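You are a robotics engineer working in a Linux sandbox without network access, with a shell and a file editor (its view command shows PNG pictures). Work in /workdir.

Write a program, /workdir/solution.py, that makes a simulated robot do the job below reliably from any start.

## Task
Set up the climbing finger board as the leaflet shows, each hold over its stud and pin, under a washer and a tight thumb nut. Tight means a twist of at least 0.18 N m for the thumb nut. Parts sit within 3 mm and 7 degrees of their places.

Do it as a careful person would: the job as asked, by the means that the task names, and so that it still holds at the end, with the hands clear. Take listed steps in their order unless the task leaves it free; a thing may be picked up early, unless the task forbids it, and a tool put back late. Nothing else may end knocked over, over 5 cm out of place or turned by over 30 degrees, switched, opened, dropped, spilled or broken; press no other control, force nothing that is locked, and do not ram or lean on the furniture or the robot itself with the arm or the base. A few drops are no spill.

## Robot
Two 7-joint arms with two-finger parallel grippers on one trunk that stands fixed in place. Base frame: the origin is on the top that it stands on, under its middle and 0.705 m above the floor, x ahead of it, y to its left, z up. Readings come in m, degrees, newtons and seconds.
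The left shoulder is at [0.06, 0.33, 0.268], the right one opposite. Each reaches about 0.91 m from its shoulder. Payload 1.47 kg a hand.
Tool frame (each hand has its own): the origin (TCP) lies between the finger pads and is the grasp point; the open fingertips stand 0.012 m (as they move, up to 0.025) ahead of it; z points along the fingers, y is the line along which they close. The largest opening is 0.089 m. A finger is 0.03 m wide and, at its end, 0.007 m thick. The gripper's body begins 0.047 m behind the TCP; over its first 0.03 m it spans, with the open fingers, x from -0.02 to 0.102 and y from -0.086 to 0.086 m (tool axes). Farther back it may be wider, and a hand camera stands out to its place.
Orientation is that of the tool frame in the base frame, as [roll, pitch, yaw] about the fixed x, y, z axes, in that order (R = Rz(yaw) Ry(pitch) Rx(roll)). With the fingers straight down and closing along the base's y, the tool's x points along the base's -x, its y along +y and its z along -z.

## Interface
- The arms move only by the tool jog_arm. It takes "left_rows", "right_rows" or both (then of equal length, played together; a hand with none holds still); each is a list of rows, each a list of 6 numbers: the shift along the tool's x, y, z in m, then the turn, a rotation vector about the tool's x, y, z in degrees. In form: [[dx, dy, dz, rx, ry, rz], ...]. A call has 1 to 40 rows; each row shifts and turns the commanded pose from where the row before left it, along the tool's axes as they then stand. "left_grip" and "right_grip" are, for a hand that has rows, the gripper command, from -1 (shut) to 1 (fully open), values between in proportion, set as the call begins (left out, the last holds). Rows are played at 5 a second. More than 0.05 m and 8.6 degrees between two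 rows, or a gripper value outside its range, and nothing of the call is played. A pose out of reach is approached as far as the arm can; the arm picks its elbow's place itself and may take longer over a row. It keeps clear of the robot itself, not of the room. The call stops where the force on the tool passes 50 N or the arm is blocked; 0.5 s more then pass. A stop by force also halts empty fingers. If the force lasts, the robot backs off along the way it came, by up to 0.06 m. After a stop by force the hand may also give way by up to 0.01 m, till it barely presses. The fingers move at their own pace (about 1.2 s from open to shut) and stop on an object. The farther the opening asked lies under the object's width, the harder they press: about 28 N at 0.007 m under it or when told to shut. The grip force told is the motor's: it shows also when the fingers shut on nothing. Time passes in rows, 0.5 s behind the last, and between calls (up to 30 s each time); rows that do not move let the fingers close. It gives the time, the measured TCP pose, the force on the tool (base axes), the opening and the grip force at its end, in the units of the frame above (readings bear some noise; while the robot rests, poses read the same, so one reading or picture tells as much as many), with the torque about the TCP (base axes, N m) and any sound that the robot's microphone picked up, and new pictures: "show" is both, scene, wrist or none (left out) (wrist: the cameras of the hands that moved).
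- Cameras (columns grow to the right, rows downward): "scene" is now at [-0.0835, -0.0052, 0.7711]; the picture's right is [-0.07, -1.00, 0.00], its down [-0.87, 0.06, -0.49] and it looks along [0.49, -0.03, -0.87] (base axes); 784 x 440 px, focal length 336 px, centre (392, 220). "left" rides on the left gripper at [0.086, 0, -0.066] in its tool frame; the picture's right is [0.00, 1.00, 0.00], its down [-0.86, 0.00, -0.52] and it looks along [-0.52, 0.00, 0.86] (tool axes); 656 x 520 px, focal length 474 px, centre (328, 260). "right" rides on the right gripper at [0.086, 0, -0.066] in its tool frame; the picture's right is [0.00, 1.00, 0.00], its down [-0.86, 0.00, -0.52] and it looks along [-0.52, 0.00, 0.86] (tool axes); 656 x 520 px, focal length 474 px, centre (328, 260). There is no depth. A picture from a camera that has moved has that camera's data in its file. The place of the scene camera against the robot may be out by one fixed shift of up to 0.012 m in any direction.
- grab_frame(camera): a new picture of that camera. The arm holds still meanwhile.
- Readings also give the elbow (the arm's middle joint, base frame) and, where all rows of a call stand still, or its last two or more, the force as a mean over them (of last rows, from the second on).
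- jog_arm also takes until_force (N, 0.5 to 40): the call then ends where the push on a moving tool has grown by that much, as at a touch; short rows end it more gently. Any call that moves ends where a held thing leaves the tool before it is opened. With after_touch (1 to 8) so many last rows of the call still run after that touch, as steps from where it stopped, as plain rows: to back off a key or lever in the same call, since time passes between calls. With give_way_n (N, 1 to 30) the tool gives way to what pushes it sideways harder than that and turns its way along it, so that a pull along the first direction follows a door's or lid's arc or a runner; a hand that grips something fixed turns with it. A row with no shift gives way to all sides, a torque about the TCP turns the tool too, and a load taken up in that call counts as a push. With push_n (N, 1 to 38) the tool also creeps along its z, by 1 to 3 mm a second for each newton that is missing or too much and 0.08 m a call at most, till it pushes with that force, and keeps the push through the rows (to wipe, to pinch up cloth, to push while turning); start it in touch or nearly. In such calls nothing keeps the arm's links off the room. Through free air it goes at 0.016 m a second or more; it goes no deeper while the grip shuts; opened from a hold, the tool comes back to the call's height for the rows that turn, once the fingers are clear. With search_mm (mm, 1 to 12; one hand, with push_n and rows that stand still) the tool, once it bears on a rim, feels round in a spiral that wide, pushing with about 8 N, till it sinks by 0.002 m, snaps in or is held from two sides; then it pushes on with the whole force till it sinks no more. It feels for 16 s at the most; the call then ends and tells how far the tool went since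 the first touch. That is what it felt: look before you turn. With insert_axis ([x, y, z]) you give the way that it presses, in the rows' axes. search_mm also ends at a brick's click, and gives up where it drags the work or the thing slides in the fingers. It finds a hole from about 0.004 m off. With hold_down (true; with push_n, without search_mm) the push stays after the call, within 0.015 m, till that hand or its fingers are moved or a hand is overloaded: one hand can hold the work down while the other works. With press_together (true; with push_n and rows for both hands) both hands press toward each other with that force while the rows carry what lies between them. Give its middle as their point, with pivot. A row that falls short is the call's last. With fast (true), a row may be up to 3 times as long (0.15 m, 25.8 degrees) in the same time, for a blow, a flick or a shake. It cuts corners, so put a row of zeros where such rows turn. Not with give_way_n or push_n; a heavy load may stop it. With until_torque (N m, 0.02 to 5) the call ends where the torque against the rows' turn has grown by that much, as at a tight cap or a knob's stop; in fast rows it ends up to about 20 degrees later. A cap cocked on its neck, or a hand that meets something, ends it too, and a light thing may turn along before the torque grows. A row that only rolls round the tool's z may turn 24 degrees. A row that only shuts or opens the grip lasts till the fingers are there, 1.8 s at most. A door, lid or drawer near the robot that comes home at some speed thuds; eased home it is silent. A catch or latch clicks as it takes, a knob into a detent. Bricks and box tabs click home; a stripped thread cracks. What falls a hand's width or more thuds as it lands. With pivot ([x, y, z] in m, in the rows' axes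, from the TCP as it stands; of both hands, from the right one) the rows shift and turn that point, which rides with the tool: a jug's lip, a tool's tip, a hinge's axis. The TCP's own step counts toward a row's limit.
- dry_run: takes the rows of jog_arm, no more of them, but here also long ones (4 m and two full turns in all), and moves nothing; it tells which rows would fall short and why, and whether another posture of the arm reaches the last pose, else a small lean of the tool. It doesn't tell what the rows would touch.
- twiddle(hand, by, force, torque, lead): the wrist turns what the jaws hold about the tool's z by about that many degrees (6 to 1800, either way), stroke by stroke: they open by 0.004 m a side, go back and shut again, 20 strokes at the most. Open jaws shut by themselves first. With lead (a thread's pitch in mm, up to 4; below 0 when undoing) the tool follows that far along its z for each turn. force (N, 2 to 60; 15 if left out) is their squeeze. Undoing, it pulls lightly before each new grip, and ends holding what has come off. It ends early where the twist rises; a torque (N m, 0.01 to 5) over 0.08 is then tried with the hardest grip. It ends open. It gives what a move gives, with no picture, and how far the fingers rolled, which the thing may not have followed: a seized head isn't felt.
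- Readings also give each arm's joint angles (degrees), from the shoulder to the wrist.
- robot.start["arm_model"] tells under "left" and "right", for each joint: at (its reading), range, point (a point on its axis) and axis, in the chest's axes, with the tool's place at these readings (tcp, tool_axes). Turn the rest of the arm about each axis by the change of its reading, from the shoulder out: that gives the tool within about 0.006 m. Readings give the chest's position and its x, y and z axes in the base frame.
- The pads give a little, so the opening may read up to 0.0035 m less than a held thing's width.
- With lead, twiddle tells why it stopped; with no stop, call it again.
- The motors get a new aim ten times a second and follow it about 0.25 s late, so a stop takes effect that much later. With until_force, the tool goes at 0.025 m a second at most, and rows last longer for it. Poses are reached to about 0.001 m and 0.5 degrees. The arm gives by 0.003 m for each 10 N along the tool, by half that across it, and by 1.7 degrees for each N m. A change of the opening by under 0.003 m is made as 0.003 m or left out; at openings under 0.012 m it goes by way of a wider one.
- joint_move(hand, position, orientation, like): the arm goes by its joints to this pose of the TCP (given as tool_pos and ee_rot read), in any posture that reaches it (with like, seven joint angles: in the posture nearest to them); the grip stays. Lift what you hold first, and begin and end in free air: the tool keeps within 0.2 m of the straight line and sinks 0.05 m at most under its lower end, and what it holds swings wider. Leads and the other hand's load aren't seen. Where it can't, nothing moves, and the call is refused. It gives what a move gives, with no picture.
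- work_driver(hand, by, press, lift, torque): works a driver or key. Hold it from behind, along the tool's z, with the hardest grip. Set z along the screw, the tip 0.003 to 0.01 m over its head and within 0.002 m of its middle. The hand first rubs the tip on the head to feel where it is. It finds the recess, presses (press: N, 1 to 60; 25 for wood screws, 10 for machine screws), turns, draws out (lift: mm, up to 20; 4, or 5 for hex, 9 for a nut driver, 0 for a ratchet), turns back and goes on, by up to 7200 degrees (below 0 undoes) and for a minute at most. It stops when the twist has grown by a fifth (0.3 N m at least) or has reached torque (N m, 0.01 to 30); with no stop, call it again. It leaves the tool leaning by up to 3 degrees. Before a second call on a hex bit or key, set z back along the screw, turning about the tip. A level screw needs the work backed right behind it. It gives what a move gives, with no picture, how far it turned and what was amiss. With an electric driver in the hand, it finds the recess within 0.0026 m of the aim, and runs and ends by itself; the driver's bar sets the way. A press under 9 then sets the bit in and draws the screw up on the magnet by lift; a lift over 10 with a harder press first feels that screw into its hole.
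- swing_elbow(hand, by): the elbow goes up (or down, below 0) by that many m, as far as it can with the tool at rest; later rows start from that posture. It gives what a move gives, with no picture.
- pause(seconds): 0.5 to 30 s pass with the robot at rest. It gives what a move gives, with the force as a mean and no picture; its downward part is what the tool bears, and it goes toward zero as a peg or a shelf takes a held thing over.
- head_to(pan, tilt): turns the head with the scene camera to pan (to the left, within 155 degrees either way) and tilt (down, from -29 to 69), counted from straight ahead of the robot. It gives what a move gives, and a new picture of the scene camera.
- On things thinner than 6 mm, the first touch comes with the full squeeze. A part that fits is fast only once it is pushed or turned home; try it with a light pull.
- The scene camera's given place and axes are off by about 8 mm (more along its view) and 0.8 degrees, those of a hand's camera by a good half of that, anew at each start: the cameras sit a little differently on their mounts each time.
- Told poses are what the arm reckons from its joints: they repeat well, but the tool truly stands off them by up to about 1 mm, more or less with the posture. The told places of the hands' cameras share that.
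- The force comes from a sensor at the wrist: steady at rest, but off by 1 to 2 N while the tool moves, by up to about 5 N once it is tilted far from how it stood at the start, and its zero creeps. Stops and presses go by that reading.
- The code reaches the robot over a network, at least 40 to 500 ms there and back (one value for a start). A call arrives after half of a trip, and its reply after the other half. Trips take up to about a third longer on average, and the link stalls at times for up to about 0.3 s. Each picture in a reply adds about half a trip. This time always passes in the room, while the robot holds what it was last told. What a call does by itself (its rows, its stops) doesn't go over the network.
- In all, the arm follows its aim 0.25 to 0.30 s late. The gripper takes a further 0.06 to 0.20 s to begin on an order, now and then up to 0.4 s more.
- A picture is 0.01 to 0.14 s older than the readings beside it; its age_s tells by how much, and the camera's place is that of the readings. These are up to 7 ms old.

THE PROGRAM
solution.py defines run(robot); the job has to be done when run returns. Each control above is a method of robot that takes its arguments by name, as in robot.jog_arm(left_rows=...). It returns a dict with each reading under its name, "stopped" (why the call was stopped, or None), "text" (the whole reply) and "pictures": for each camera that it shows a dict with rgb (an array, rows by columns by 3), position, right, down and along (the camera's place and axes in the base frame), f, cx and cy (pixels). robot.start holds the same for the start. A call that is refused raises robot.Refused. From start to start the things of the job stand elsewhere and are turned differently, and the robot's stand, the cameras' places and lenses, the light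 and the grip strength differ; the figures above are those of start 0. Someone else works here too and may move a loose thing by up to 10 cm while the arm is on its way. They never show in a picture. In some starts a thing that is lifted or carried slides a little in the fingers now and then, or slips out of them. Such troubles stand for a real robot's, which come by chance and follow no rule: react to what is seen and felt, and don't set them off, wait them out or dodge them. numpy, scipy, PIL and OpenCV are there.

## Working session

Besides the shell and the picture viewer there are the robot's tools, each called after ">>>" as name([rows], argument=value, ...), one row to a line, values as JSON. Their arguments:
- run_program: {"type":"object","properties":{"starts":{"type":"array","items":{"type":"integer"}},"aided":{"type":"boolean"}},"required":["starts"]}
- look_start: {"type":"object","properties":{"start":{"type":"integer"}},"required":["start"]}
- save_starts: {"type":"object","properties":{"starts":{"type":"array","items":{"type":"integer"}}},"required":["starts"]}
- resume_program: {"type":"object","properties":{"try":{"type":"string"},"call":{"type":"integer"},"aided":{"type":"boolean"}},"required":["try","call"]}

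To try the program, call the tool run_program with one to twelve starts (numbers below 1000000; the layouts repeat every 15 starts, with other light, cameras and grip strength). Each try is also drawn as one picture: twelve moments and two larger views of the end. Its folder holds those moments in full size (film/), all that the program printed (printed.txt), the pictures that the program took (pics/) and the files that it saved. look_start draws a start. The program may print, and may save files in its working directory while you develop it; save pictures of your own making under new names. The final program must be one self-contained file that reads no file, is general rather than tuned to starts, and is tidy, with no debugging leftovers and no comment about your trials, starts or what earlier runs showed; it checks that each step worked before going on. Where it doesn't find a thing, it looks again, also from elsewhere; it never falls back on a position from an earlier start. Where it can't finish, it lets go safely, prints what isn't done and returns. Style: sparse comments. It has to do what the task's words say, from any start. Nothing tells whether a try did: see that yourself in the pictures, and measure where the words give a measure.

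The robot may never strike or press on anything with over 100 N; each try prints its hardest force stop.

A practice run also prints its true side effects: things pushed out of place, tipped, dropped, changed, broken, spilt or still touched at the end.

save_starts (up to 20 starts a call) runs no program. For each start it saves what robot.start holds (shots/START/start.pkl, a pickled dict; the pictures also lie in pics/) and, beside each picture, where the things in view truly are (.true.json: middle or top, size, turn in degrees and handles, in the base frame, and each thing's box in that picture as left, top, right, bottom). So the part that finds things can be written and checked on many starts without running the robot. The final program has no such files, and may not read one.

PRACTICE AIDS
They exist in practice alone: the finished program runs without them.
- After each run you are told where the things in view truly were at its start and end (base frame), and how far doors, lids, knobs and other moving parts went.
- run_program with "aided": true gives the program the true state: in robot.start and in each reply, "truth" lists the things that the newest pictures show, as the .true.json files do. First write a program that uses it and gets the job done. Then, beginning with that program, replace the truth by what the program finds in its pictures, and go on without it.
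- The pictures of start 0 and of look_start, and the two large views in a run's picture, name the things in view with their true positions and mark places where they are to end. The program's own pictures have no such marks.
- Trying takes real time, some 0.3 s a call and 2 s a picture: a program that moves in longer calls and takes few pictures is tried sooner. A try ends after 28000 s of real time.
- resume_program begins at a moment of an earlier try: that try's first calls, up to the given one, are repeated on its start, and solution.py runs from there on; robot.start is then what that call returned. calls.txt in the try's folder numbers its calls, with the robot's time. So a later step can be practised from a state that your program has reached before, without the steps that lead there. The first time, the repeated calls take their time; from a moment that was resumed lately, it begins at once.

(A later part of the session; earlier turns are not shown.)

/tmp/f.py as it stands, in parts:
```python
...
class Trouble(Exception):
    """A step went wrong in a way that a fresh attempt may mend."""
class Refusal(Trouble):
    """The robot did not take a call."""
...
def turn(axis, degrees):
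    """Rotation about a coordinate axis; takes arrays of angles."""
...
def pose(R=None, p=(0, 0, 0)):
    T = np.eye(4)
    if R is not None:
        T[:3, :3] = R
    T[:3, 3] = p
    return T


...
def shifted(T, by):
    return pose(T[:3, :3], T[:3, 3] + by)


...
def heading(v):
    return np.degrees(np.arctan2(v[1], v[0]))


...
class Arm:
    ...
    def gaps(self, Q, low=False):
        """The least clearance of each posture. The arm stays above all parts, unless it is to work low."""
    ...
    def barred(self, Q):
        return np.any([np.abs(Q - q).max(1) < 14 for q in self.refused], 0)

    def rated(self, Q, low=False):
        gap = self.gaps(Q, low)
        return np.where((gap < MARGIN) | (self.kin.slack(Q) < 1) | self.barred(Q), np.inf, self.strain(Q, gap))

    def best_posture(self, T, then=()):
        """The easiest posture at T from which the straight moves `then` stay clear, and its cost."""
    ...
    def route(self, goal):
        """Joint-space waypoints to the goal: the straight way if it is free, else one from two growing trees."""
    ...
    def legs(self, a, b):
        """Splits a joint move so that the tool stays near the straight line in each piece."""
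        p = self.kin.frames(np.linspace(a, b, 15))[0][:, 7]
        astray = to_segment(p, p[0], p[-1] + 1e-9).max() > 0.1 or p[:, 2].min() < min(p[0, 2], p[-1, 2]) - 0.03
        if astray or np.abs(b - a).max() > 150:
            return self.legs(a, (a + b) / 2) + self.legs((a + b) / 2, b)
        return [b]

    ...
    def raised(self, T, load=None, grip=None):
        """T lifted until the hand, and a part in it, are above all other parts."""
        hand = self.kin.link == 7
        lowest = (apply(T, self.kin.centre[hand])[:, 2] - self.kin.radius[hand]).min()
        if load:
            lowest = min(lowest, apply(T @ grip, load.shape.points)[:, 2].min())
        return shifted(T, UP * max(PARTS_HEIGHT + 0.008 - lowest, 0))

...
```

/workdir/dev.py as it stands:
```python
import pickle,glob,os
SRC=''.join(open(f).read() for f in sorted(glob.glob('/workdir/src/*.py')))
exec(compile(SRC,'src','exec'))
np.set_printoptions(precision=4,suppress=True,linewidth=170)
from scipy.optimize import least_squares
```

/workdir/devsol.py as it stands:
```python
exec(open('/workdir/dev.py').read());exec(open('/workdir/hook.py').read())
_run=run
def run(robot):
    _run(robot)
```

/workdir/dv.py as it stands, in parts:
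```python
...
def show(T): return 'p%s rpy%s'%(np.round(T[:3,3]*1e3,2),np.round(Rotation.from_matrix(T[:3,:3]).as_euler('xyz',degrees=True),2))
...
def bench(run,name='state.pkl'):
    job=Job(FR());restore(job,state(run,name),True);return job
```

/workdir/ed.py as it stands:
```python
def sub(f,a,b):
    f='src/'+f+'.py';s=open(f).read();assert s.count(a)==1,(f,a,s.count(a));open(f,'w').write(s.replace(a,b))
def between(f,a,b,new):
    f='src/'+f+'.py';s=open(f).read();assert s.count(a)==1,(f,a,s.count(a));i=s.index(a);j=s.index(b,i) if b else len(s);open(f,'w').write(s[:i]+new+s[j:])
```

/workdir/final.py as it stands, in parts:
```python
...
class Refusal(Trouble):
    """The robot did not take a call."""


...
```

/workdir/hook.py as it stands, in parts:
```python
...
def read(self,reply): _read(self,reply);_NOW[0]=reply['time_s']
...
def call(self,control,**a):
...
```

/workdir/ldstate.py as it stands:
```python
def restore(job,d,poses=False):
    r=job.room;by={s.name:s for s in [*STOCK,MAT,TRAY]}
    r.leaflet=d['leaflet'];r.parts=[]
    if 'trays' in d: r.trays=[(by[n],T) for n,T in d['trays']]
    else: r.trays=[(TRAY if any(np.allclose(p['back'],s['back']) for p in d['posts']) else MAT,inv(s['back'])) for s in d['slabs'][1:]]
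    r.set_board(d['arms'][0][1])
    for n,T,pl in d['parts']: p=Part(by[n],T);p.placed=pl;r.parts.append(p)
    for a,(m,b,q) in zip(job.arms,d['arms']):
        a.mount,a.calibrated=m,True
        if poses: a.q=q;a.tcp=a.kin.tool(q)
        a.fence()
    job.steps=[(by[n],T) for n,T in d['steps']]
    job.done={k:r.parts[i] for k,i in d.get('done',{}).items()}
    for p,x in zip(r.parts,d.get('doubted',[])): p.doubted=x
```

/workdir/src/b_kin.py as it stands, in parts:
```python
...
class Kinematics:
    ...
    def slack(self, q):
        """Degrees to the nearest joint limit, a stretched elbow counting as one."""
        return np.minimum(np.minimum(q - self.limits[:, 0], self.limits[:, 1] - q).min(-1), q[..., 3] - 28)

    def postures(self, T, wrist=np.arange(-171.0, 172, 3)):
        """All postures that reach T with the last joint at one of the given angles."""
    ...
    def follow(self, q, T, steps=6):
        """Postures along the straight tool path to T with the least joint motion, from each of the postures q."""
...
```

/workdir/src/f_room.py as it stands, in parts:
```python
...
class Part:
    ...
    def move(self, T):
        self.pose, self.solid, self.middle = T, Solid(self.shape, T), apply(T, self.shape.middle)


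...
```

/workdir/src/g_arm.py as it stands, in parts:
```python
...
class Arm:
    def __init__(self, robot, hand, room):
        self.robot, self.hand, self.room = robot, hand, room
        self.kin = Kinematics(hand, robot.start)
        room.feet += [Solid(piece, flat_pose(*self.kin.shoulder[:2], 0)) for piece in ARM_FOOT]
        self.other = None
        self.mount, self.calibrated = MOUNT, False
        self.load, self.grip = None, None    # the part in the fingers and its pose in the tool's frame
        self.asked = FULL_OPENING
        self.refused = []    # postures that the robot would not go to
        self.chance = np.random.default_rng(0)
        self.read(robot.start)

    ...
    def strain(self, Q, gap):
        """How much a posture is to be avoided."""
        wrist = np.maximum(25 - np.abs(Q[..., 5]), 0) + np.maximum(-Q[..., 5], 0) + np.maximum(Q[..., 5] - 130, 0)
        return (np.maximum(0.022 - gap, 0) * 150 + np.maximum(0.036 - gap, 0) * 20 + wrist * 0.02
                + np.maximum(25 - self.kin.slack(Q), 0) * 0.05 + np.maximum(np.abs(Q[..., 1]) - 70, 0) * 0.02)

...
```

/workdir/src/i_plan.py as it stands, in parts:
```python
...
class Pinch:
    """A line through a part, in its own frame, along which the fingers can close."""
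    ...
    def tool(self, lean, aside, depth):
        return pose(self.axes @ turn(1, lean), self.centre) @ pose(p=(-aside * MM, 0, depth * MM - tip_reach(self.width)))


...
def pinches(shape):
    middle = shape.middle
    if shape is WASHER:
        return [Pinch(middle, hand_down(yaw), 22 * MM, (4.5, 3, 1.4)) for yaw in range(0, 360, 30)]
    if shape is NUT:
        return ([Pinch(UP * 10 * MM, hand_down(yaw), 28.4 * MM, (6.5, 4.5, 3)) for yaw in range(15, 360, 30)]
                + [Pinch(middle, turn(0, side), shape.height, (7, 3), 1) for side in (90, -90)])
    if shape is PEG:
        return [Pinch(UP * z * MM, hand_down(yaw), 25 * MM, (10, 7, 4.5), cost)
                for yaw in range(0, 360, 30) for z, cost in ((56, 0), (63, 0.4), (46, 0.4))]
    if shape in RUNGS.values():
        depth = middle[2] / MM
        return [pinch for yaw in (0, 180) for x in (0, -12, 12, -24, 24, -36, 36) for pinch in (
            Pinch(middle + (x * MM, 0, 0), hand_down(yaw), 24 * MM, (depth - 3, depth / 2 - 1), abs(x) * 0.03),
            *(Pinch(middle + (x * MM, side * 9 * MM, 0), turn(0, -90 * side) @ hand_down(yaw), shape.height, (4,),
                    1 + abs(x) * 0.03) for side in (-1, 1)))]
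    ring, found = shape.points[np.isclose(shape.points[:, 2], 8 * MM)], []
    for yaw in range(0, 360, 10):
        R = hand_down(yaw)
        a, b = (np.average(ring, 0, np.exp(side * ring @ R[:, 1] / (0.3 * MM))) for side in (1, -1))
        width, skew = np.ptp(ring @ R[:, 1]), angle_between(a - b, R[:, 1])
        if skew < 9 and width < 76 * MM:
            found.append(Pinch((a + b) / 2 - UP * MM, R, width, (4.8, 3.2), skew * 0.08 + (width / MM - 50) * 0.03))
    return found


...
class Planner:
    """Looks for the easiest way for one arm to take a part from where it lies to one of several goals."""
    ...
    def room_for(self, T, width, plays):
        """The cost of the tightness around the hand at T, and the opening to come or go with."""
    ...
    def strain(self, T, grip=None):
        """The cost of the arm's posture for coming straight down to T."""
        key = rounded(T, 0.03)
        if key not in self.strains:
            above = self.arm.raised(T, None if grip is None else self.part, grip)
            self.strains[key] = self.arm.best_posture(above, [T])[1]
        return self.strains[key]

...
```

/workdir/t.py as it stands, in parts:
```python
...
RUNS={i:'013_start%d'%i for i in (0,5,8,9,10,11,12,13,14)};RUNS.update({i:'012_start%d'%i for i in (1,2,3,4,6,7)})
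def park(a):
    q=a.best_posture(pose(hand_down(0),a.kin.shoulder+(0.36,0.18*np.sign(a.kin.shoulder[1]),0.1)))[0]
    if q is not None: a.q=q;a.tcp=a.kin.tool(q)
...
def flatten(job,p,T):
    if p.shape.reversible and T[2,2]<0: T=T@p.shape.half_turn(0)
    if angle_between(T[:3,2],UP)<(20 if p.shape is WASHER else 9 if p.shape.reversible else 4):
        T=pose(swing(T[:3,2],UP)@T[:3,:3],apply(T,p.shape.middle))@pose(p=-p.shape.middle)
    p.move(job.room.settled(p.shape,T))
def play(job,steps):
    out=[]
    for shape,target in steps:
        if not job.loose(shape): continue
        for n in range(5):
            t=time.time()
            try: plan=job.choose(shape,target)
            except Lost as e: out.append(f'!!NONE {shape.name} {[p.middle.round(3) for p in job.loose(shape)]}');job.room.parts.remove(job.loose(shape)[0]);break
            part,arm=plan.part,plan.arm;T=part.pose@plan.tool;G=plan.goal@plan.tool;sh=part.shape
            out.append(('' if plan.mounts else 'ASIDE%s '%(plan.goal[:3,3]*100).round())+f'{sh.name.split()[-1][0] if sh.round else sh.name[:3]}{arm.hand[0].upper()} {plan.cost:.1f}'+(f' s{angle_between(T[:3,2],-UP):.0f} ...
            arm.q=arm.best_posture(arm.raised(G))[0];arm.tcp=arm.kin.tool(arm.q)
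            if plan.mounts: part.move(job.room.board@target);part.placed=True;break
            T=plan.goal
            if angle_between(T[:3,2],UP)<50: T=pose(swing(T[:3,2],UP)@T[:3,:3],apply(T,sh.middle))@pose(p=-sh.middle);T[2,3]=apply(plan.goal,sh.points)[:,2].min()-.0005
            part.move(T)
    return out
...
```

```bash
cd /workdir && (python t.py 0 1 2 3 4 5 6 > v/o1.txt & python t.py 7 8 9 10 11 12 13 14 > v/o2.txt; wait); cat v/o1.txt v/o2.txt
```

```text
0 darR 2.3 | palR 4.5 s10/10 8s | redR 1.5 | ASIDE[ 23. -11.   1.] yelR 4.3 s20/20 10s | ASIDE[ 30. -20.   1.] greR 2.3 4s | !!NONE blue hold [array([ 0.184, -0.29 ,  0.02 ])] | yelR 1.5 | greR 1.0 | wL 2.0 | wL 2.4 3s | wL 3.3 s10/10 3s | wL 3.8 s20/20 | nL 2.1 s6/20 | nL 0.7 | nL 0.8 | nL 8.6 s36/67 | pL 0.9 | pL 0.6 | pL 6.8 s51/40 4s 45
1 darR 1.4 | palR 4.6 7s | redR 1.5 | bluR 2.6 | yelR 3.0 9s | greR 1.0 | wL 2.0 | wL 2.3 2s | wL 3.3 s10/10 5s | ASIDE[24. -8.  1.] pL 2.2 s10/10 12s | wL 3.9 s20/20 2s | nL 0.5 | nL 0.5 | nL 0.8 | nL 0.9 | pR 0.9 | pL 0.6 | pL 3.5 s60/30 46
2 darR 1.5 | palR 2.5 3s | redR 1.4 | bluR 2.7 | yelR 3.2 8s | greR 0.7 | wL 2.0 | wL 2.4 2s | wL 3.2 s10/10 2s | wL 3.9 s20/20 2s | nL 0.5 | nL 1.2 | nL 4.0 s19/30 2s | nL 10.1 s26/67 6s | pL 0.8 | pL 0.6 | pL 0.7 31
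3 darR 1.4 | palR 4.9 13s | redR 1.4 | bluR 2.0 | yelR 3.1 10s | greR 1.5 s13/0 | wL 2.0 | wL 2.4 | wL 3.3 s10/10 | wL 4.3 s20/20 3s | nL 1.3 | nL 0.7 | nL 0.9 | nL 2.6 s14/0 | pL 0.3 | pL 0.7 | pL 1.8 s20/20 36
4 darR 1.4 | palR 1.9 | redR 1.4 | bluR 2.6 | yelR 3.0 9s | greR 1.2 | wL 1.9 | wL 2.3 3s | wL 3.2 s10/10 2s | wL 3.9 s20/20 2s | nL 0.9 | nL 1.3 | nL 4.6 s17/30 3s | ASIDE[25. -7.  2.] nL 5.9 s27/20 9s | nR 3.4 s23/67 2s | pL 0.7 | pL 0.5 | pL 0.7 38
5 darR 1.4 | palR 2.2 s10/10 | redR 1.2 | bluR 4.2 s20/20 | yelR 3.1 6s | greR 1.8 | wL 2.0 | wL 2.3 | wL 3.2 s10/10 | wL 3.8 s20/20 2s | nL 1.7 | nL 0.8 | nL 3.2 s16/30 | nL 9.4 s50/50 4s | pL 0.9 | pL 0.5 | pL 0.4 26
6 darR 2.3 | palR 5.4 15s | redR 1.0 | bluR 1.3 | yelR 3.0 9s | greR 1.2 s12/0 | wL 2.2 2s | wL 2.4 | wL 3.4 s10/10 | wL 6.5 s40/40 4s | nL 0.7 | nL 0.9 | nL 0.7 | nL 6.0 s17/67 | pL 1.0 | pL 0.7 | pL 2.0 s10/10 40
7 darR 3.7 | palR 2.0 | redR 1.0 | bluR 2.1 | yelR 3.0 9s | greR 0.7 | wL 1.9 | wL 2.3 | wL 3.2 s10/10 3s | wL 3.8 s20/20 | nL 0.5 | nL 2.2 s15/0 | nL 2.9 s2/50 | nL 8.2 s26/67 2s | pL 1.0 | pL 0.5 | pL 3.9 s39/50 3s 30
8 darR 1.4 | palR 2.7 3s | redR 1.4 | bluR 2.8 | yelR 3.2 11s | greR 0.8 | wL 2.0 | wL 2.3 | wL 3.2 s10/10 | wL 3.8 s20/20 | nL 0.8 | nL 0.8 | nL 0.7 | nL 3.7 s15/30 | pL 1.0 | pL 2.2 s15/50 | pL 4.1 s39/50 28
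9 darR 3.0 | palR 5.3 15s | redR 1.6 | bluR 2.0 | yelR 3.0 9s | greR 1.2 | wL 2.0 | wL 2.3 2s | wL 3.1 s10/10 3s | wL 3.8 s20/20 | nL 0.6 | nL 0.8 | nL 0.9 | nL 4.1 s17/67 | pL 0.9 | pL 2.1 s12/40 | pL 0.4 40
10 darR 1.9 | palR 4.3 s30/30 3s | redR 1.6 | bluR 3.6 s9/0 | yelR 3.2 9s | greR 0.9 | wL 2.2 | wL 3.0 s10/10 | wL 3.5 s10/10 | wL 4.1 s20/20 2s | nL 0.5 | nL 0.8 | nL 0.7 | nL 0.9 | pL 0.5 | pL 0.6 | pL 1.2 s10/10 26
11 darR 2.1 | palR 2.7 3s | redR 1.3 | bluR 2.2 | yelR 3.2 12s | greR 1.4 | wL 2.2 | wL 2.3 3s | wL 3.4 s10/10 3s | wL 3.8 s20/20 2s | nL 1.0 | nL 0.9 | nL 0.8 | nL 4.3 s30/30 | pL 0.5 | pL 0.6 | pL 0.6 31
12 darR 2.8 | palR 2.4 | redR 1.4 | bluR 2.3 s15/0 | yelR 2.9 8s | greR 1.0 | wL 2.0 | wL 2.2 2s | wL 2.9 s10/10 2s | wL 3.7 s20/20 3s | nL 0.6 | nL 0.9 | nL 0.8 | nL 3.6 s16/30 | pL 1.0 | pL 0.7 | pL 1.2 s10/10 25
13 darR 1.4 | palR 5.3 15s | redR 1.4 | bluR 1.7 | greR 1.4 | wL 2.0 | wL 2.4 2s | wL 3.3 s10/10 3s | wL 4.1 s20/20 3s | nL 1.7 s5/10 | nL 0.6 | nL 0.9 | nL 1.2 | pL 0.4 | pL 4.6 s39/50 29
14 darR 3.0 | palR 5.4 14s | redR 1.2 | bluR 2.0 | yelR 3.2 12s | greR 0.8 | wL 1.9 | wL 2.3 2s | wL 3.2 s10/10 2s | wL 4.8 s30/30 3s | nL 0.5 | nL 0.7 | nL 2.0 s7/20 | nL 1.0 | pL 0.3 | pL 1.7 s20/20 | pL 2.7 s20/20 43
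```

```bash
cd /workdir && cat > t10.py <<'E'
from t import *
job=bench('018_start30','state0.pkl')
for a in job.arms: a.park()
part=[p for p in job.room.parts if p.shape.name=='blue hold'][0];print(show(part.pose))
print([(p.shape.name,p.middle.round(3)) for p in job.room.parts[:6]])
arm=job.arms[0];P=Planner(job.room,arm,part);print(arm.kin.limits,arm.kin.shoulder)
for pinch in pinches(part.shape):
    row=[]
    for lean in range(-60,61,15):
        T=part.pose@pinch.tool(lean,0,pinch.depths[0])
        tight=min(P.room_for(part.pose@pinch.tool(lean,a,d),pinch.width,(14,9,5))[0] for a in (0,-5,5,-10,10) for d in pinch.depths)
        Q=arm.kin.postures(T,FINE_WRIST)
        row.append('%3.1f/%4d/%4.0f/%3.1f'%(tight,len(Q),arm.gaps(Q,True).max()*1e3 if len(Q) else 0,P.strain(T)))
    print('%4.0f w%.0f'%(heading(T[:,1]),pinch.width*1e3),' '.join(row))
E
python t10.py; grep -E "TROUBLE|SLIP|RECOVER|leant|PLAN|look_around|REFUSED" runs/018_start30/log.txt | sed -E 's/ t[0-9]+ c[0-9]+\]/]/; s/ +/ /g' | cut -c1-220 | uniq -f 2 | head -30
```

```text
p[ 187.16 -294.75    9.07] rpy[  0.    -0.   111.48]
[('dark rung', array([ 0.096, -0.132,  0.019])), ('pale rung', array([ 0.062, -0.091,  0.016])), ('red hold', array([ 0.221, -0.079,  0.02 ])), ('blue hold', array([ 0.185, -0.289,  0.02 ])), ('yellow hold', array([ 0.138, -0.206,  0.02 ])), ('green hold', array([ 0.275, -0.22 ,  0.02 ]))]
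[[-175.  175.]
 [-116.  118.]
 [-175.  175.]
 [  -3.  181.]
 [-175.  175.]
 [ -95.  178.]
 [-175.  175.]] [ 0.0601 -0.33    0.2679]
  21 w48 inf/ 698/  -3/inf inf/ 718/ -10/inf 0.3/ 470/ -17/inf 0.0/ 449/ -21/inf 0.0/ 458/ -21/inf 0.0/ 492/ -15/inf 0.3/ 572/  -6/inf 0.6/ 712/   0/inf inf/ 705/ -23/inf
-159 w48 inf/ 710/ -23/inf 0.6/ 721/   0/inf 0.3/ 580/  -6/inf 0.0/ 448/ -15/inf 0.0/ 454/ -21/inf 0.0/ 493/ -21/inf 0.3/ 477/ -17/inf 0.6/ 709/ -10/inf inf/ 688/  -3/inf
[58 p26] PLAN dark rung True right cost 2.8 p[91.5 -136.5 38.5] r[180.0 -10.0 -134.8] -> p[355.8 143.9 55.7] r[-180.0 -10.0 -135.2] open 38
[79 p31] PLAN pale rung True right cost 3.6 p[36.9 -117.1 37.0] r[-180.0 0.0 -134.1] -> p[371.7 86.1 54.2] r[-180.0 -0.0 -134.8] open 38
[91 p33] SLIP jog_arm stopped in row 4 (right hand): the held thing left the tool; the commanded pose is now the measured one 0.0137 p[36.8 -117.0 120.6] r[180.0 0.2 -134.3]
[91 p33] TROUBLE the pale rung slipped out of the fingers
[99 p36] look_around [ 0.06 -0.09 0.03] 3 [] 17
[99 p36] PLAN pale rung True right cost 4.3 p[38.6 -110.7 37.0] r[180.0 -0.0 -124.4] -> p[400.6 115.2 54.2] r[180.0 0.0 45.2] open 38
[108 p38] TROUBLE no free way for the right arm
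[123 p42] look_around [ 0.12 -0.1 0.02] 3 [] 17
[123 p42] PLAN pale rung True right cost 2.6 p[123.1 -95.5 37.0] r[-180.0 0.0 55.5] -> p[397.1 111.7 54.2] r[180.0 0.0 45.2] open 38
[144 p47] PLAN red hold True right cost 1.3 p[220.5 -66.5 32.8] r[-180.0 0.0 87.9] -> p[304.1 46.6 49.9] r[-180.0 -0.1 -44.9] open 71
[166 p52] PLAN blue hold True left cost 2.6 p[186.1 -292.1 34.2] r[-180.0 -0.0 111.5] -> p[453.5 209.7 51.2] r[-180.0 -0.0 -134.8] open 62
[168 p52] REFUSED joint_move was refused: it found no way there; nothing moved
[171 p52] TROUBLE no posture of the left arm reaches [ 0.19 -0.29 0.12]
[179 p55] look_around [ 0.18 -0.29 0.02] 3 [] 17
[180 p55] PLAN yellow hold False right cost 4.7 p[138.4 -206.3 31.7] r[-180.0 0.0 16.0] -> p[223.8 -109.2 32.2] r[-180.0 0.0 -74.0] open 76
[189 p57] REFUSED joint_move was refused: it found no way there; nothing moved
[207 p61] look_around [ 0.22 -0.11 0.02] 3 [] 17
[208 p61] PLAN green hold False right cost 2.1 p[273.4 -223.0 34.7] r[-180.0 -0.0 -129.5] -> p[293.5 -194.3 35.2] r[180.0 0.0 -129.5] open 58
[231 p67] look_around [ 0.3 -0.19 0.02] 3 [] 17
```

```bash
cd /workdir && python - <<'E'
from ed import *
sub('i_plan','''        if skew < 9 and width < 76 * MM:
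            found.append(Pinch((a + b) / 2 - UP * MM, R, width, (4.8, 3.2), skew * 0.08 + (width / MM - 50) * 0.03))
''','''        if skew < 9 and width < 83 * MM:
            cost = 0.08 * skew + 0.03 * (width / MM - 50) + 0.5 * max(width / MM - 74, 0)
            found.append(Pinch((a + b) / 2 - UP * MM, R, width, (4.8, 3.2), cost))
''')
s=open('t.py').read()
s=s.replace("            arm.q=arm.best_posture(arm.raised(G))[0];arm.tcp=arm.kin.tool(arm.q)\n","""            for k,X in enumerate((T,G)):
                if k: arm.load,arm.grip=part,inv(plan.tool)
                q=arm.best_posture(arm.raised(X,arm.load,arm.grip),[X])[0];t=time.time()
                try: w=arm.route(q);out[-1]+=f' w{len(w)}'*(len(w)>3)+f' rt{time.time()-t:.0f}'*(time.time()-t>2)
                except Trouble: out[-1]+=f' !!NOWAY{k}'
                arm.q=q;arm.tcp=arm.kin.tool(q)
            arm.load=None
            if shape is NUT and plan.mounts:
                r=job.arms[0];r.other.park();part.move(shifted(job.room.board@target,UP*NUT_START))
                c=min(r.best_posture(r.raised(part.pose@p.tool(0,0,6.5)),[part.pose@p.tool(0,0,6.5)@pose(turn(2,x)) for x in (0,60,120,180,210)])[1] for p in pinches(NUT)[:12]);out[-1]+=f' screw{c:.1f}'
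""")
open('t.py','w').write(s)
E
(python t.py 0 1 2 3 4 5 6 > v/o1.txt & python t.py 7 8 9 10 11 12 13 14 > v/o2.txt; wait); cat v/o1.txt v/o2.txt | sed -E 's/ [0-9]+s//g; s/wL [0-9.]+( s[0-9\/]+)? \| //g'
```

```text
0 darR 2.3 | palR 4.5 s10/10 | redR 1.5 | bluR 7.0 s20/20 | yelR 4.6 | greR 1.7 | nL 1.8 s6/20 screw0.5 | nL 0.7 screw0.6 | nL 0.9 screw0.5 | nL 8.6 s36/67 screw0.6 | pL 0.7 | pL 0.5 | pL 6.5 s51/40 40
1 darR 1.4 | palR 4.6 | redR 1.4 | bluR 3.0 | yelR 2.9 | greR 0.9 | ASIDE[16. -8.  1.] pL 2.4 s10/10 | nL 0.5 screw0.6 | nL 0.8 screw0.5 | nL 1.0 screw0.5 | nL 0.9 screw0.5 | pR 1.4 | pL 0.8 | pL 3.5 s60/30 51
2 darR 1.5 | palR 2.5 | redR 1.4 | bluR 3.0 | yelR 3.2 | greR 1.0 | nL 0.5 screw0.5 | nL 1.2 screw0.5 | nL 4.1 s19/30 screw0.5 | nL 10.0 s26/67 screw0.5 | pL 0.7 | pL 0.5 | pL 0.4 39
3 darR 1.4 | palR 4.7 | redR 1.3 | bluR 2.2 | yelR 3.5 | greR 1.5 s13/0 | nL 1.0 screw0.5 | nL 0.7 screw0.6 | nL 1.0 screw0.5 | nL 2.9 s14/0 screw0.6 | pL 0.6 | pL 0.7 | pL 1.3 s20/20 44
4 darR 1.4 | palR 1.9 | redR 1.4 | bluR 2.9 | yelR 2.9 | greR 0.7 | nL 0.6 screw0.5 | nL 1.3 screw0.5 | nL 4.8 s27/40 screw0.5 | ASIDE[25. -7.  2.] nL 6.0 s27/20 | nR 3.4 s23/67 screw0.6 | pL 0.7 | pL 0.5 | pL 0.4 38
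5 darR 1.4 | palR 2.2 s10/10 | redR 1.1 | bluR 4.3 s20/20 | yelR 3.2 | greR 1.1 | nL 1.4 screw0.5 | nL 0.7 screw0.5 | nL 3.4 s16/30 screw0.5 | nL 9.5 s50/50 screw0.5 | pL 0.7 | pL 0.5 | pL 0.4 33
6 darR 2.3 | palR 5.4 | redR 0.9 | bluR 1.2 | yelR 3.2 | greR 1.2 s12/0 | nL 0.5 screw0.5 | nL 0.6 screw0.6 | nL 1.0 screw0.5 | nL 5.8 s17/67 screw0.6 | pL 0.7 | pL 0.7 | pL 1.6 s10/10 39
7 darR 3.7 | palR 2.1 | redR 1.1 | bluR 2.1 | yelR 3.1 | greR 0.8 | nL 0.5 screw0.5 | nL 2.2 s15/0 screw0.6 | nL 2.9 s2/50 screw0.5 | nL 8.0 s26/67 screw0.5 | pL 0.7 | pL 0.5 | pL 3.9 s39/50 31
8 darR 1.4 | palR 2.7 | redR 1.4 | bluR 3.3 | yelR 3.2 | greR 0.9 | nL 0.6 screw0.5 | nL 0.9 screw0.5 | nL 0.8 screw0.5 | nL 3.6 s15/30 screw0.5 | pL 0.8 | pL 2.3 s15/50 | pL 3.5 s39/50 35
9 darR 3.0 | palR 5.6 | redR 1.6 | bluR 2.1 | yelR 3.0 | greR 1.2 | nL 0.7 screw0.5 | nL 0.8 screw0.6 | nL 1.0 screw0.5 | nL 4.0 s10/60 screw0.6 | pL 0.7 | pL 2.0 s2/50 | pL 0.8 33
10 darR 1.9 | palR 4.3 s30/30 | redR 1.6 | bluR 3.6 s9/0 !!NOWAY0 | yelR 4.1 w4 | greR 0.9 | nL 0.6 screw0.5 | nL 0.7 screw0.6 | nL 0.8 screw0.5 | nL 1.0 screw0.5 | pL 0.7 | pL 0.5 | pL 0.9 s10/10 23
11 darR 2.1 | palR 2.7 | redR 1.3 | bluR 2.5 | yelR 3.2 | greR 1.4 | nL 0.8 screw0.6 | nL 0.7 screw0.5 | nL 0.9 screw0.6 | nL 4.7 s30/30 screw0.5 | pL 0.8 | pL 0.5 | pL 0.3 37
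12 darR 2.8 | palR 2.3 | redR 1.4 | bluR 2.3 s15/0 | yelR 2.9 | greR 0.9 | nL 0.6 screw0.5 | nL 0.8 screw0.5 | nL 0.9 screw0.5 | nL 3.8 s16/30 screw0.5 | pL 0.7 | pL 0.5 | pL 0.9 s10/10 23
13 darR 1.4 | palR 5.3 | redR 1.3 | bluR 1.7 | greR 1.4 | nL 2.1 s7/20 screw0.5 | nL 0.7 screw0.6 | nL 1.3 screw0.5 | nL 1.4 screw0.5 | pL 0.8 | pL 4.3 s39/50 30
14 darR 3.0 | palR 5.5 | redR 1.1 | bluR 2.1 | yelR 3.2 | greR 1.0 | nL 0.6 screw0.5 | nL 0.9 screw0.5 | nL 2.3 s6/10 screw0.5 | nL 1.0 screw0.5 | pL 0.8 | pL 1.6 s20/20 | pL 2.4 s20/20 44
```

```bash
cd /workdir && python - <<'E'
from ed import *
between('g_arm','    def route(self, goal):','    def legs(self','''    def route(self, goal):
        """Joint-space waypoints to the goal, with as much room around the arm as can be had."""
        ends = self.gaps(np.array([self.q, goal]))

        def free(a, b):
            Q = np.linspace(a, b, int(np.abs(b - a).max() / 3) + 2)
            need = np.full(len(Q), leeway)
            for end, gap in zip((self.q, goal), ends):
                need = np.minimum(need, gap - MM + np.abs(Q - end).max(1) * leeway / 50)
            return np.all(self.gaps(Q) >= need) and not np.any(self.barred(Q) & (np.abs(Q - self.q).max(1) > 28))

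        def lifted(q, by):
            return self.kin.follow(q[None], shifted(self.kin.tool(q), UP * by), 3)[0, -1]

        ways = ([[goal]] + [[lifted((self.q + goal) / 2, by), goal] for by in (0.03, 0.07)]
                + [[lifted(self.q, by), lifted(goal, by), goal] for by in (0.04, 0.09, 0.15)])
        for leeway in (0.02, 0.011, 0.005):
            for way in ways:
                if self.kin.slack(np.array(way)).min() > 0.9 and all(map(free, [self.q] + way, way)):
                    return way
            way = self.explore(goal, free)
            if way:
                return way
        raise Trouble(f"no free way for the {self.hand} arm")

    def explore(self, goal, free):
        """A way found by growing trees of postures from both ends, or None."""
        trees = [([self.q], [-1]), ([goal], [-1])]
        low, high = self.kin.limits.T + [[15], [-15]]

        def grow(tree, target, reach):
            k = np.linalg.norm(np.array(tree[0]) - target, axis=1).argmin()
            step = target - tree[0][k]
            new = tree[0][k] + step * min(1, reach / (np.abs(step).max() + 1e-9))
            if not free(tree[0][k], new):
                return None
            tree[0].append(new)
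            tree[1].append(k)
            return new

        def branch(tree):
            k, nodes = len(tree[0]) - 1, []
            while k >= 0:
                nodes.append(tree[0][k])
                k = tree[1][k]
            return nodes

        for n in range(600):
            middle = self.q + (goal - self.q) * self.chance.random()
            middle[1] *= self.chance.random()
            sample = np.clip(middle + self.chance.normal(size=7) * (10 + n / 8), low, high)
            new = grow(trees[n % 2], sample, self.chance.choice((15, 50)))
            if new is not None and grow(trees[1 - n % 2], new, 400) is not None:
                nodes = branch(trees[0])[::-1] + branch(trees[1])[1:]
                way, k = [], 0
                while k < len(nodes) - 1:
                    k = next(j for j in range(len(nodes) - 1, k, -1) if j == k + 1 or free(nodes[k], nodes[j]))
                    way.append(nodes[k])
                return way
        return None

''')
E
python t.py 10 0; cp devsol.py solution.py
```

```text
10 darR 1.9 | palR 4.3 s30/30 4s | redR 1.6 | bluR 3.6 s9/0 !!NOWAY0 | yelR 4.1 4s w4 rt4 | greR 0.9 | wL 2.2 | wL 2.7 s10/10 | wL 3.4 s20/20 | wL 3.8 s30/30 | nL 0.6 screw0.5 | nL 0.7 screw0.6 | nL 0.8 screw0.5 | nL 1.0 screw0.5 | pL 0.7 | pL 0.5 | pL 0.9 s10/10 38
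0 darR 2.3 | palR 4.5 s10/10 5s rt3 | redR 1.5 | bluR 7.0 s20/20 3s | yelR 4.6 5s | greR 1.7 | wL 2.0 | wL 2.3 | wL 3.2 s10/10 | wL 3.8 s20/20 | nL 1.8 s6/20 screw0.5 | nL 0.7 screw0.6 | nL 0.9 screw0.5 | nL 8.6 s36/67 screw0.6 | pL 0.7 | pL 0.5 | pL 6.5 s51/40 39
```

```bash
cd /workdir && cat > t10.py <<'E'
from t import *
_r=Arm.route
def route(self,goal):
    try: return _r(self,goal)
    except Trouble:
        print(self.q,show(self.tcp),goal,show(self.kin.tool(goal)),self.gaps(np.array([self.q,goal])))
        Q=np.linspace(self.q,goal,12);print(self.gaps(Q)*1e3)
        T=self.kin.tool(goal);P=self.kin.postures(T);c=self.rated(P);o=np.argsort(c)
        seen=[]
        for k in o:
            if c[k]<np.inf and all(np.abs(P[k]-s).max()>40 for s in seen): seen.append(P[k]);print(P[k].round(),c[k].round(1),(self.gaps(P[k][None])*1e3).round())
        raise
Arm.route=route
job=bench(RUNS[10])
for p in job.room.parts: flatten(job,p,p.pose)
print(play(job,job.steps[:4]))
E
python t10.py
```

```text
[  8.1972   7.4672  49.3247 130.6472  -8.1078  44.7937 -72.    ] p[304.03  45.71 118.02] rpy[-179.97    0.05  135.06] [-118.6817   36.1277 -146.4604  162.2632 -161.1388  -43.1843 -161.391 ] p[  36.13 -170.21  119.1 ] rpy[178.44  -9.36  59.06] [0.036  0.0316]
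[  36.      -72.2184 -165.4826 -259.4736 -332.7148 -372.8735 -371.316  -326.5955 -246.2313 -145.4867  -43.3294   31.5608]
[140. -29. -16. 163. 156. -45. -96.] 1.3 [32.]
[-119.   36. -146.  162. -161.  -43. -162.] 1.6 [32.]
[-149.   57. -134.  167. -137.  -57.  162.] 1.8 [32.]
[-44.  28. 167. 163. 158. -44. -99.] 1.9 [25.]
[ -73.   27. -173.  161.  172.  -41. -120.] 2.1 [32.]
[  75.  -31.   26.  161. -171.  -41. -147.] 2.1 [22.]
[-163.  -60.  -52.  170.  126.  -74.  -48.] 2.3 [32.]
['darR 1.9', 'palR 4.3 s30/30 3s', 'redR 1.6', 'bluR 3.6 s9/0 !!NOWAY0']
```

```bash
cd /workdir && python - <<'E'
from ed import *
sub('g_arm','''        raise Trouble(f"no free way for the {self.hand} arm")''','''        self.refused.append(goal)
        raise Refusal(f"no free way for the {self.hand} arm")''')
sub('g_arm','''        wrist = np.maximum(25 - np.abs(Q[..., 5]), 0) + np.maximum(-Q[..., 5], 0) + np.maximum(Q[..., 5] - 130, 0)
''','''        bend = Q[..., 5]
        wrist = np.maximum(25 - bend, 0) + 40 * (bend < 0) + np.maximum(bend - 130, 0)
''')
sub('a_geom','"""The robot did not take a call."""','"""A move was not made at all."""')
sub('g_arm',"# postures that the robot would not go to","# postures to which no way was found")
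E
python t.py 10 0; cp -r src src_bak4
```

```text
10 darR 1.9 | palR 4.3 s30/30 3s | redR 1.6 | bluR 4.9 s9/0 3s !!NOWAY0 | yelR 5.4 8s w4 rt3 | greR 0.9 | wL 2.2 | wL 2.7 s10/10 | wL 3.4 s20/20 | wL 3.8 s30/30 2s | nL 0.6 screw0.5 | nL 0.7 screw0.6 | nL 0.8 screw0.5 | nL 1.0 screw0.5 | pL 0.7 | pL 0.5 | pL 0.9 s10/10 39
0 darR 2.3 | palR 4.7 8s | redR 1.4 | bluR 7.0 s20/20 3s | yelR 4.8 s10/10 4s | greR 1.8 | wL 2.0 | wL 2.3 | wL 3.2 s10/10 | wL 3.8 s20/20 | nL 1.8 s6/20 screw0.5 | nL 0.7 screw0.6 | nL 0.9 screw0.5 | nL 8.6 s36/67 screw0.6 | pL 0.7 | pL 0.5 | pL 6.5 s51/40 32
```

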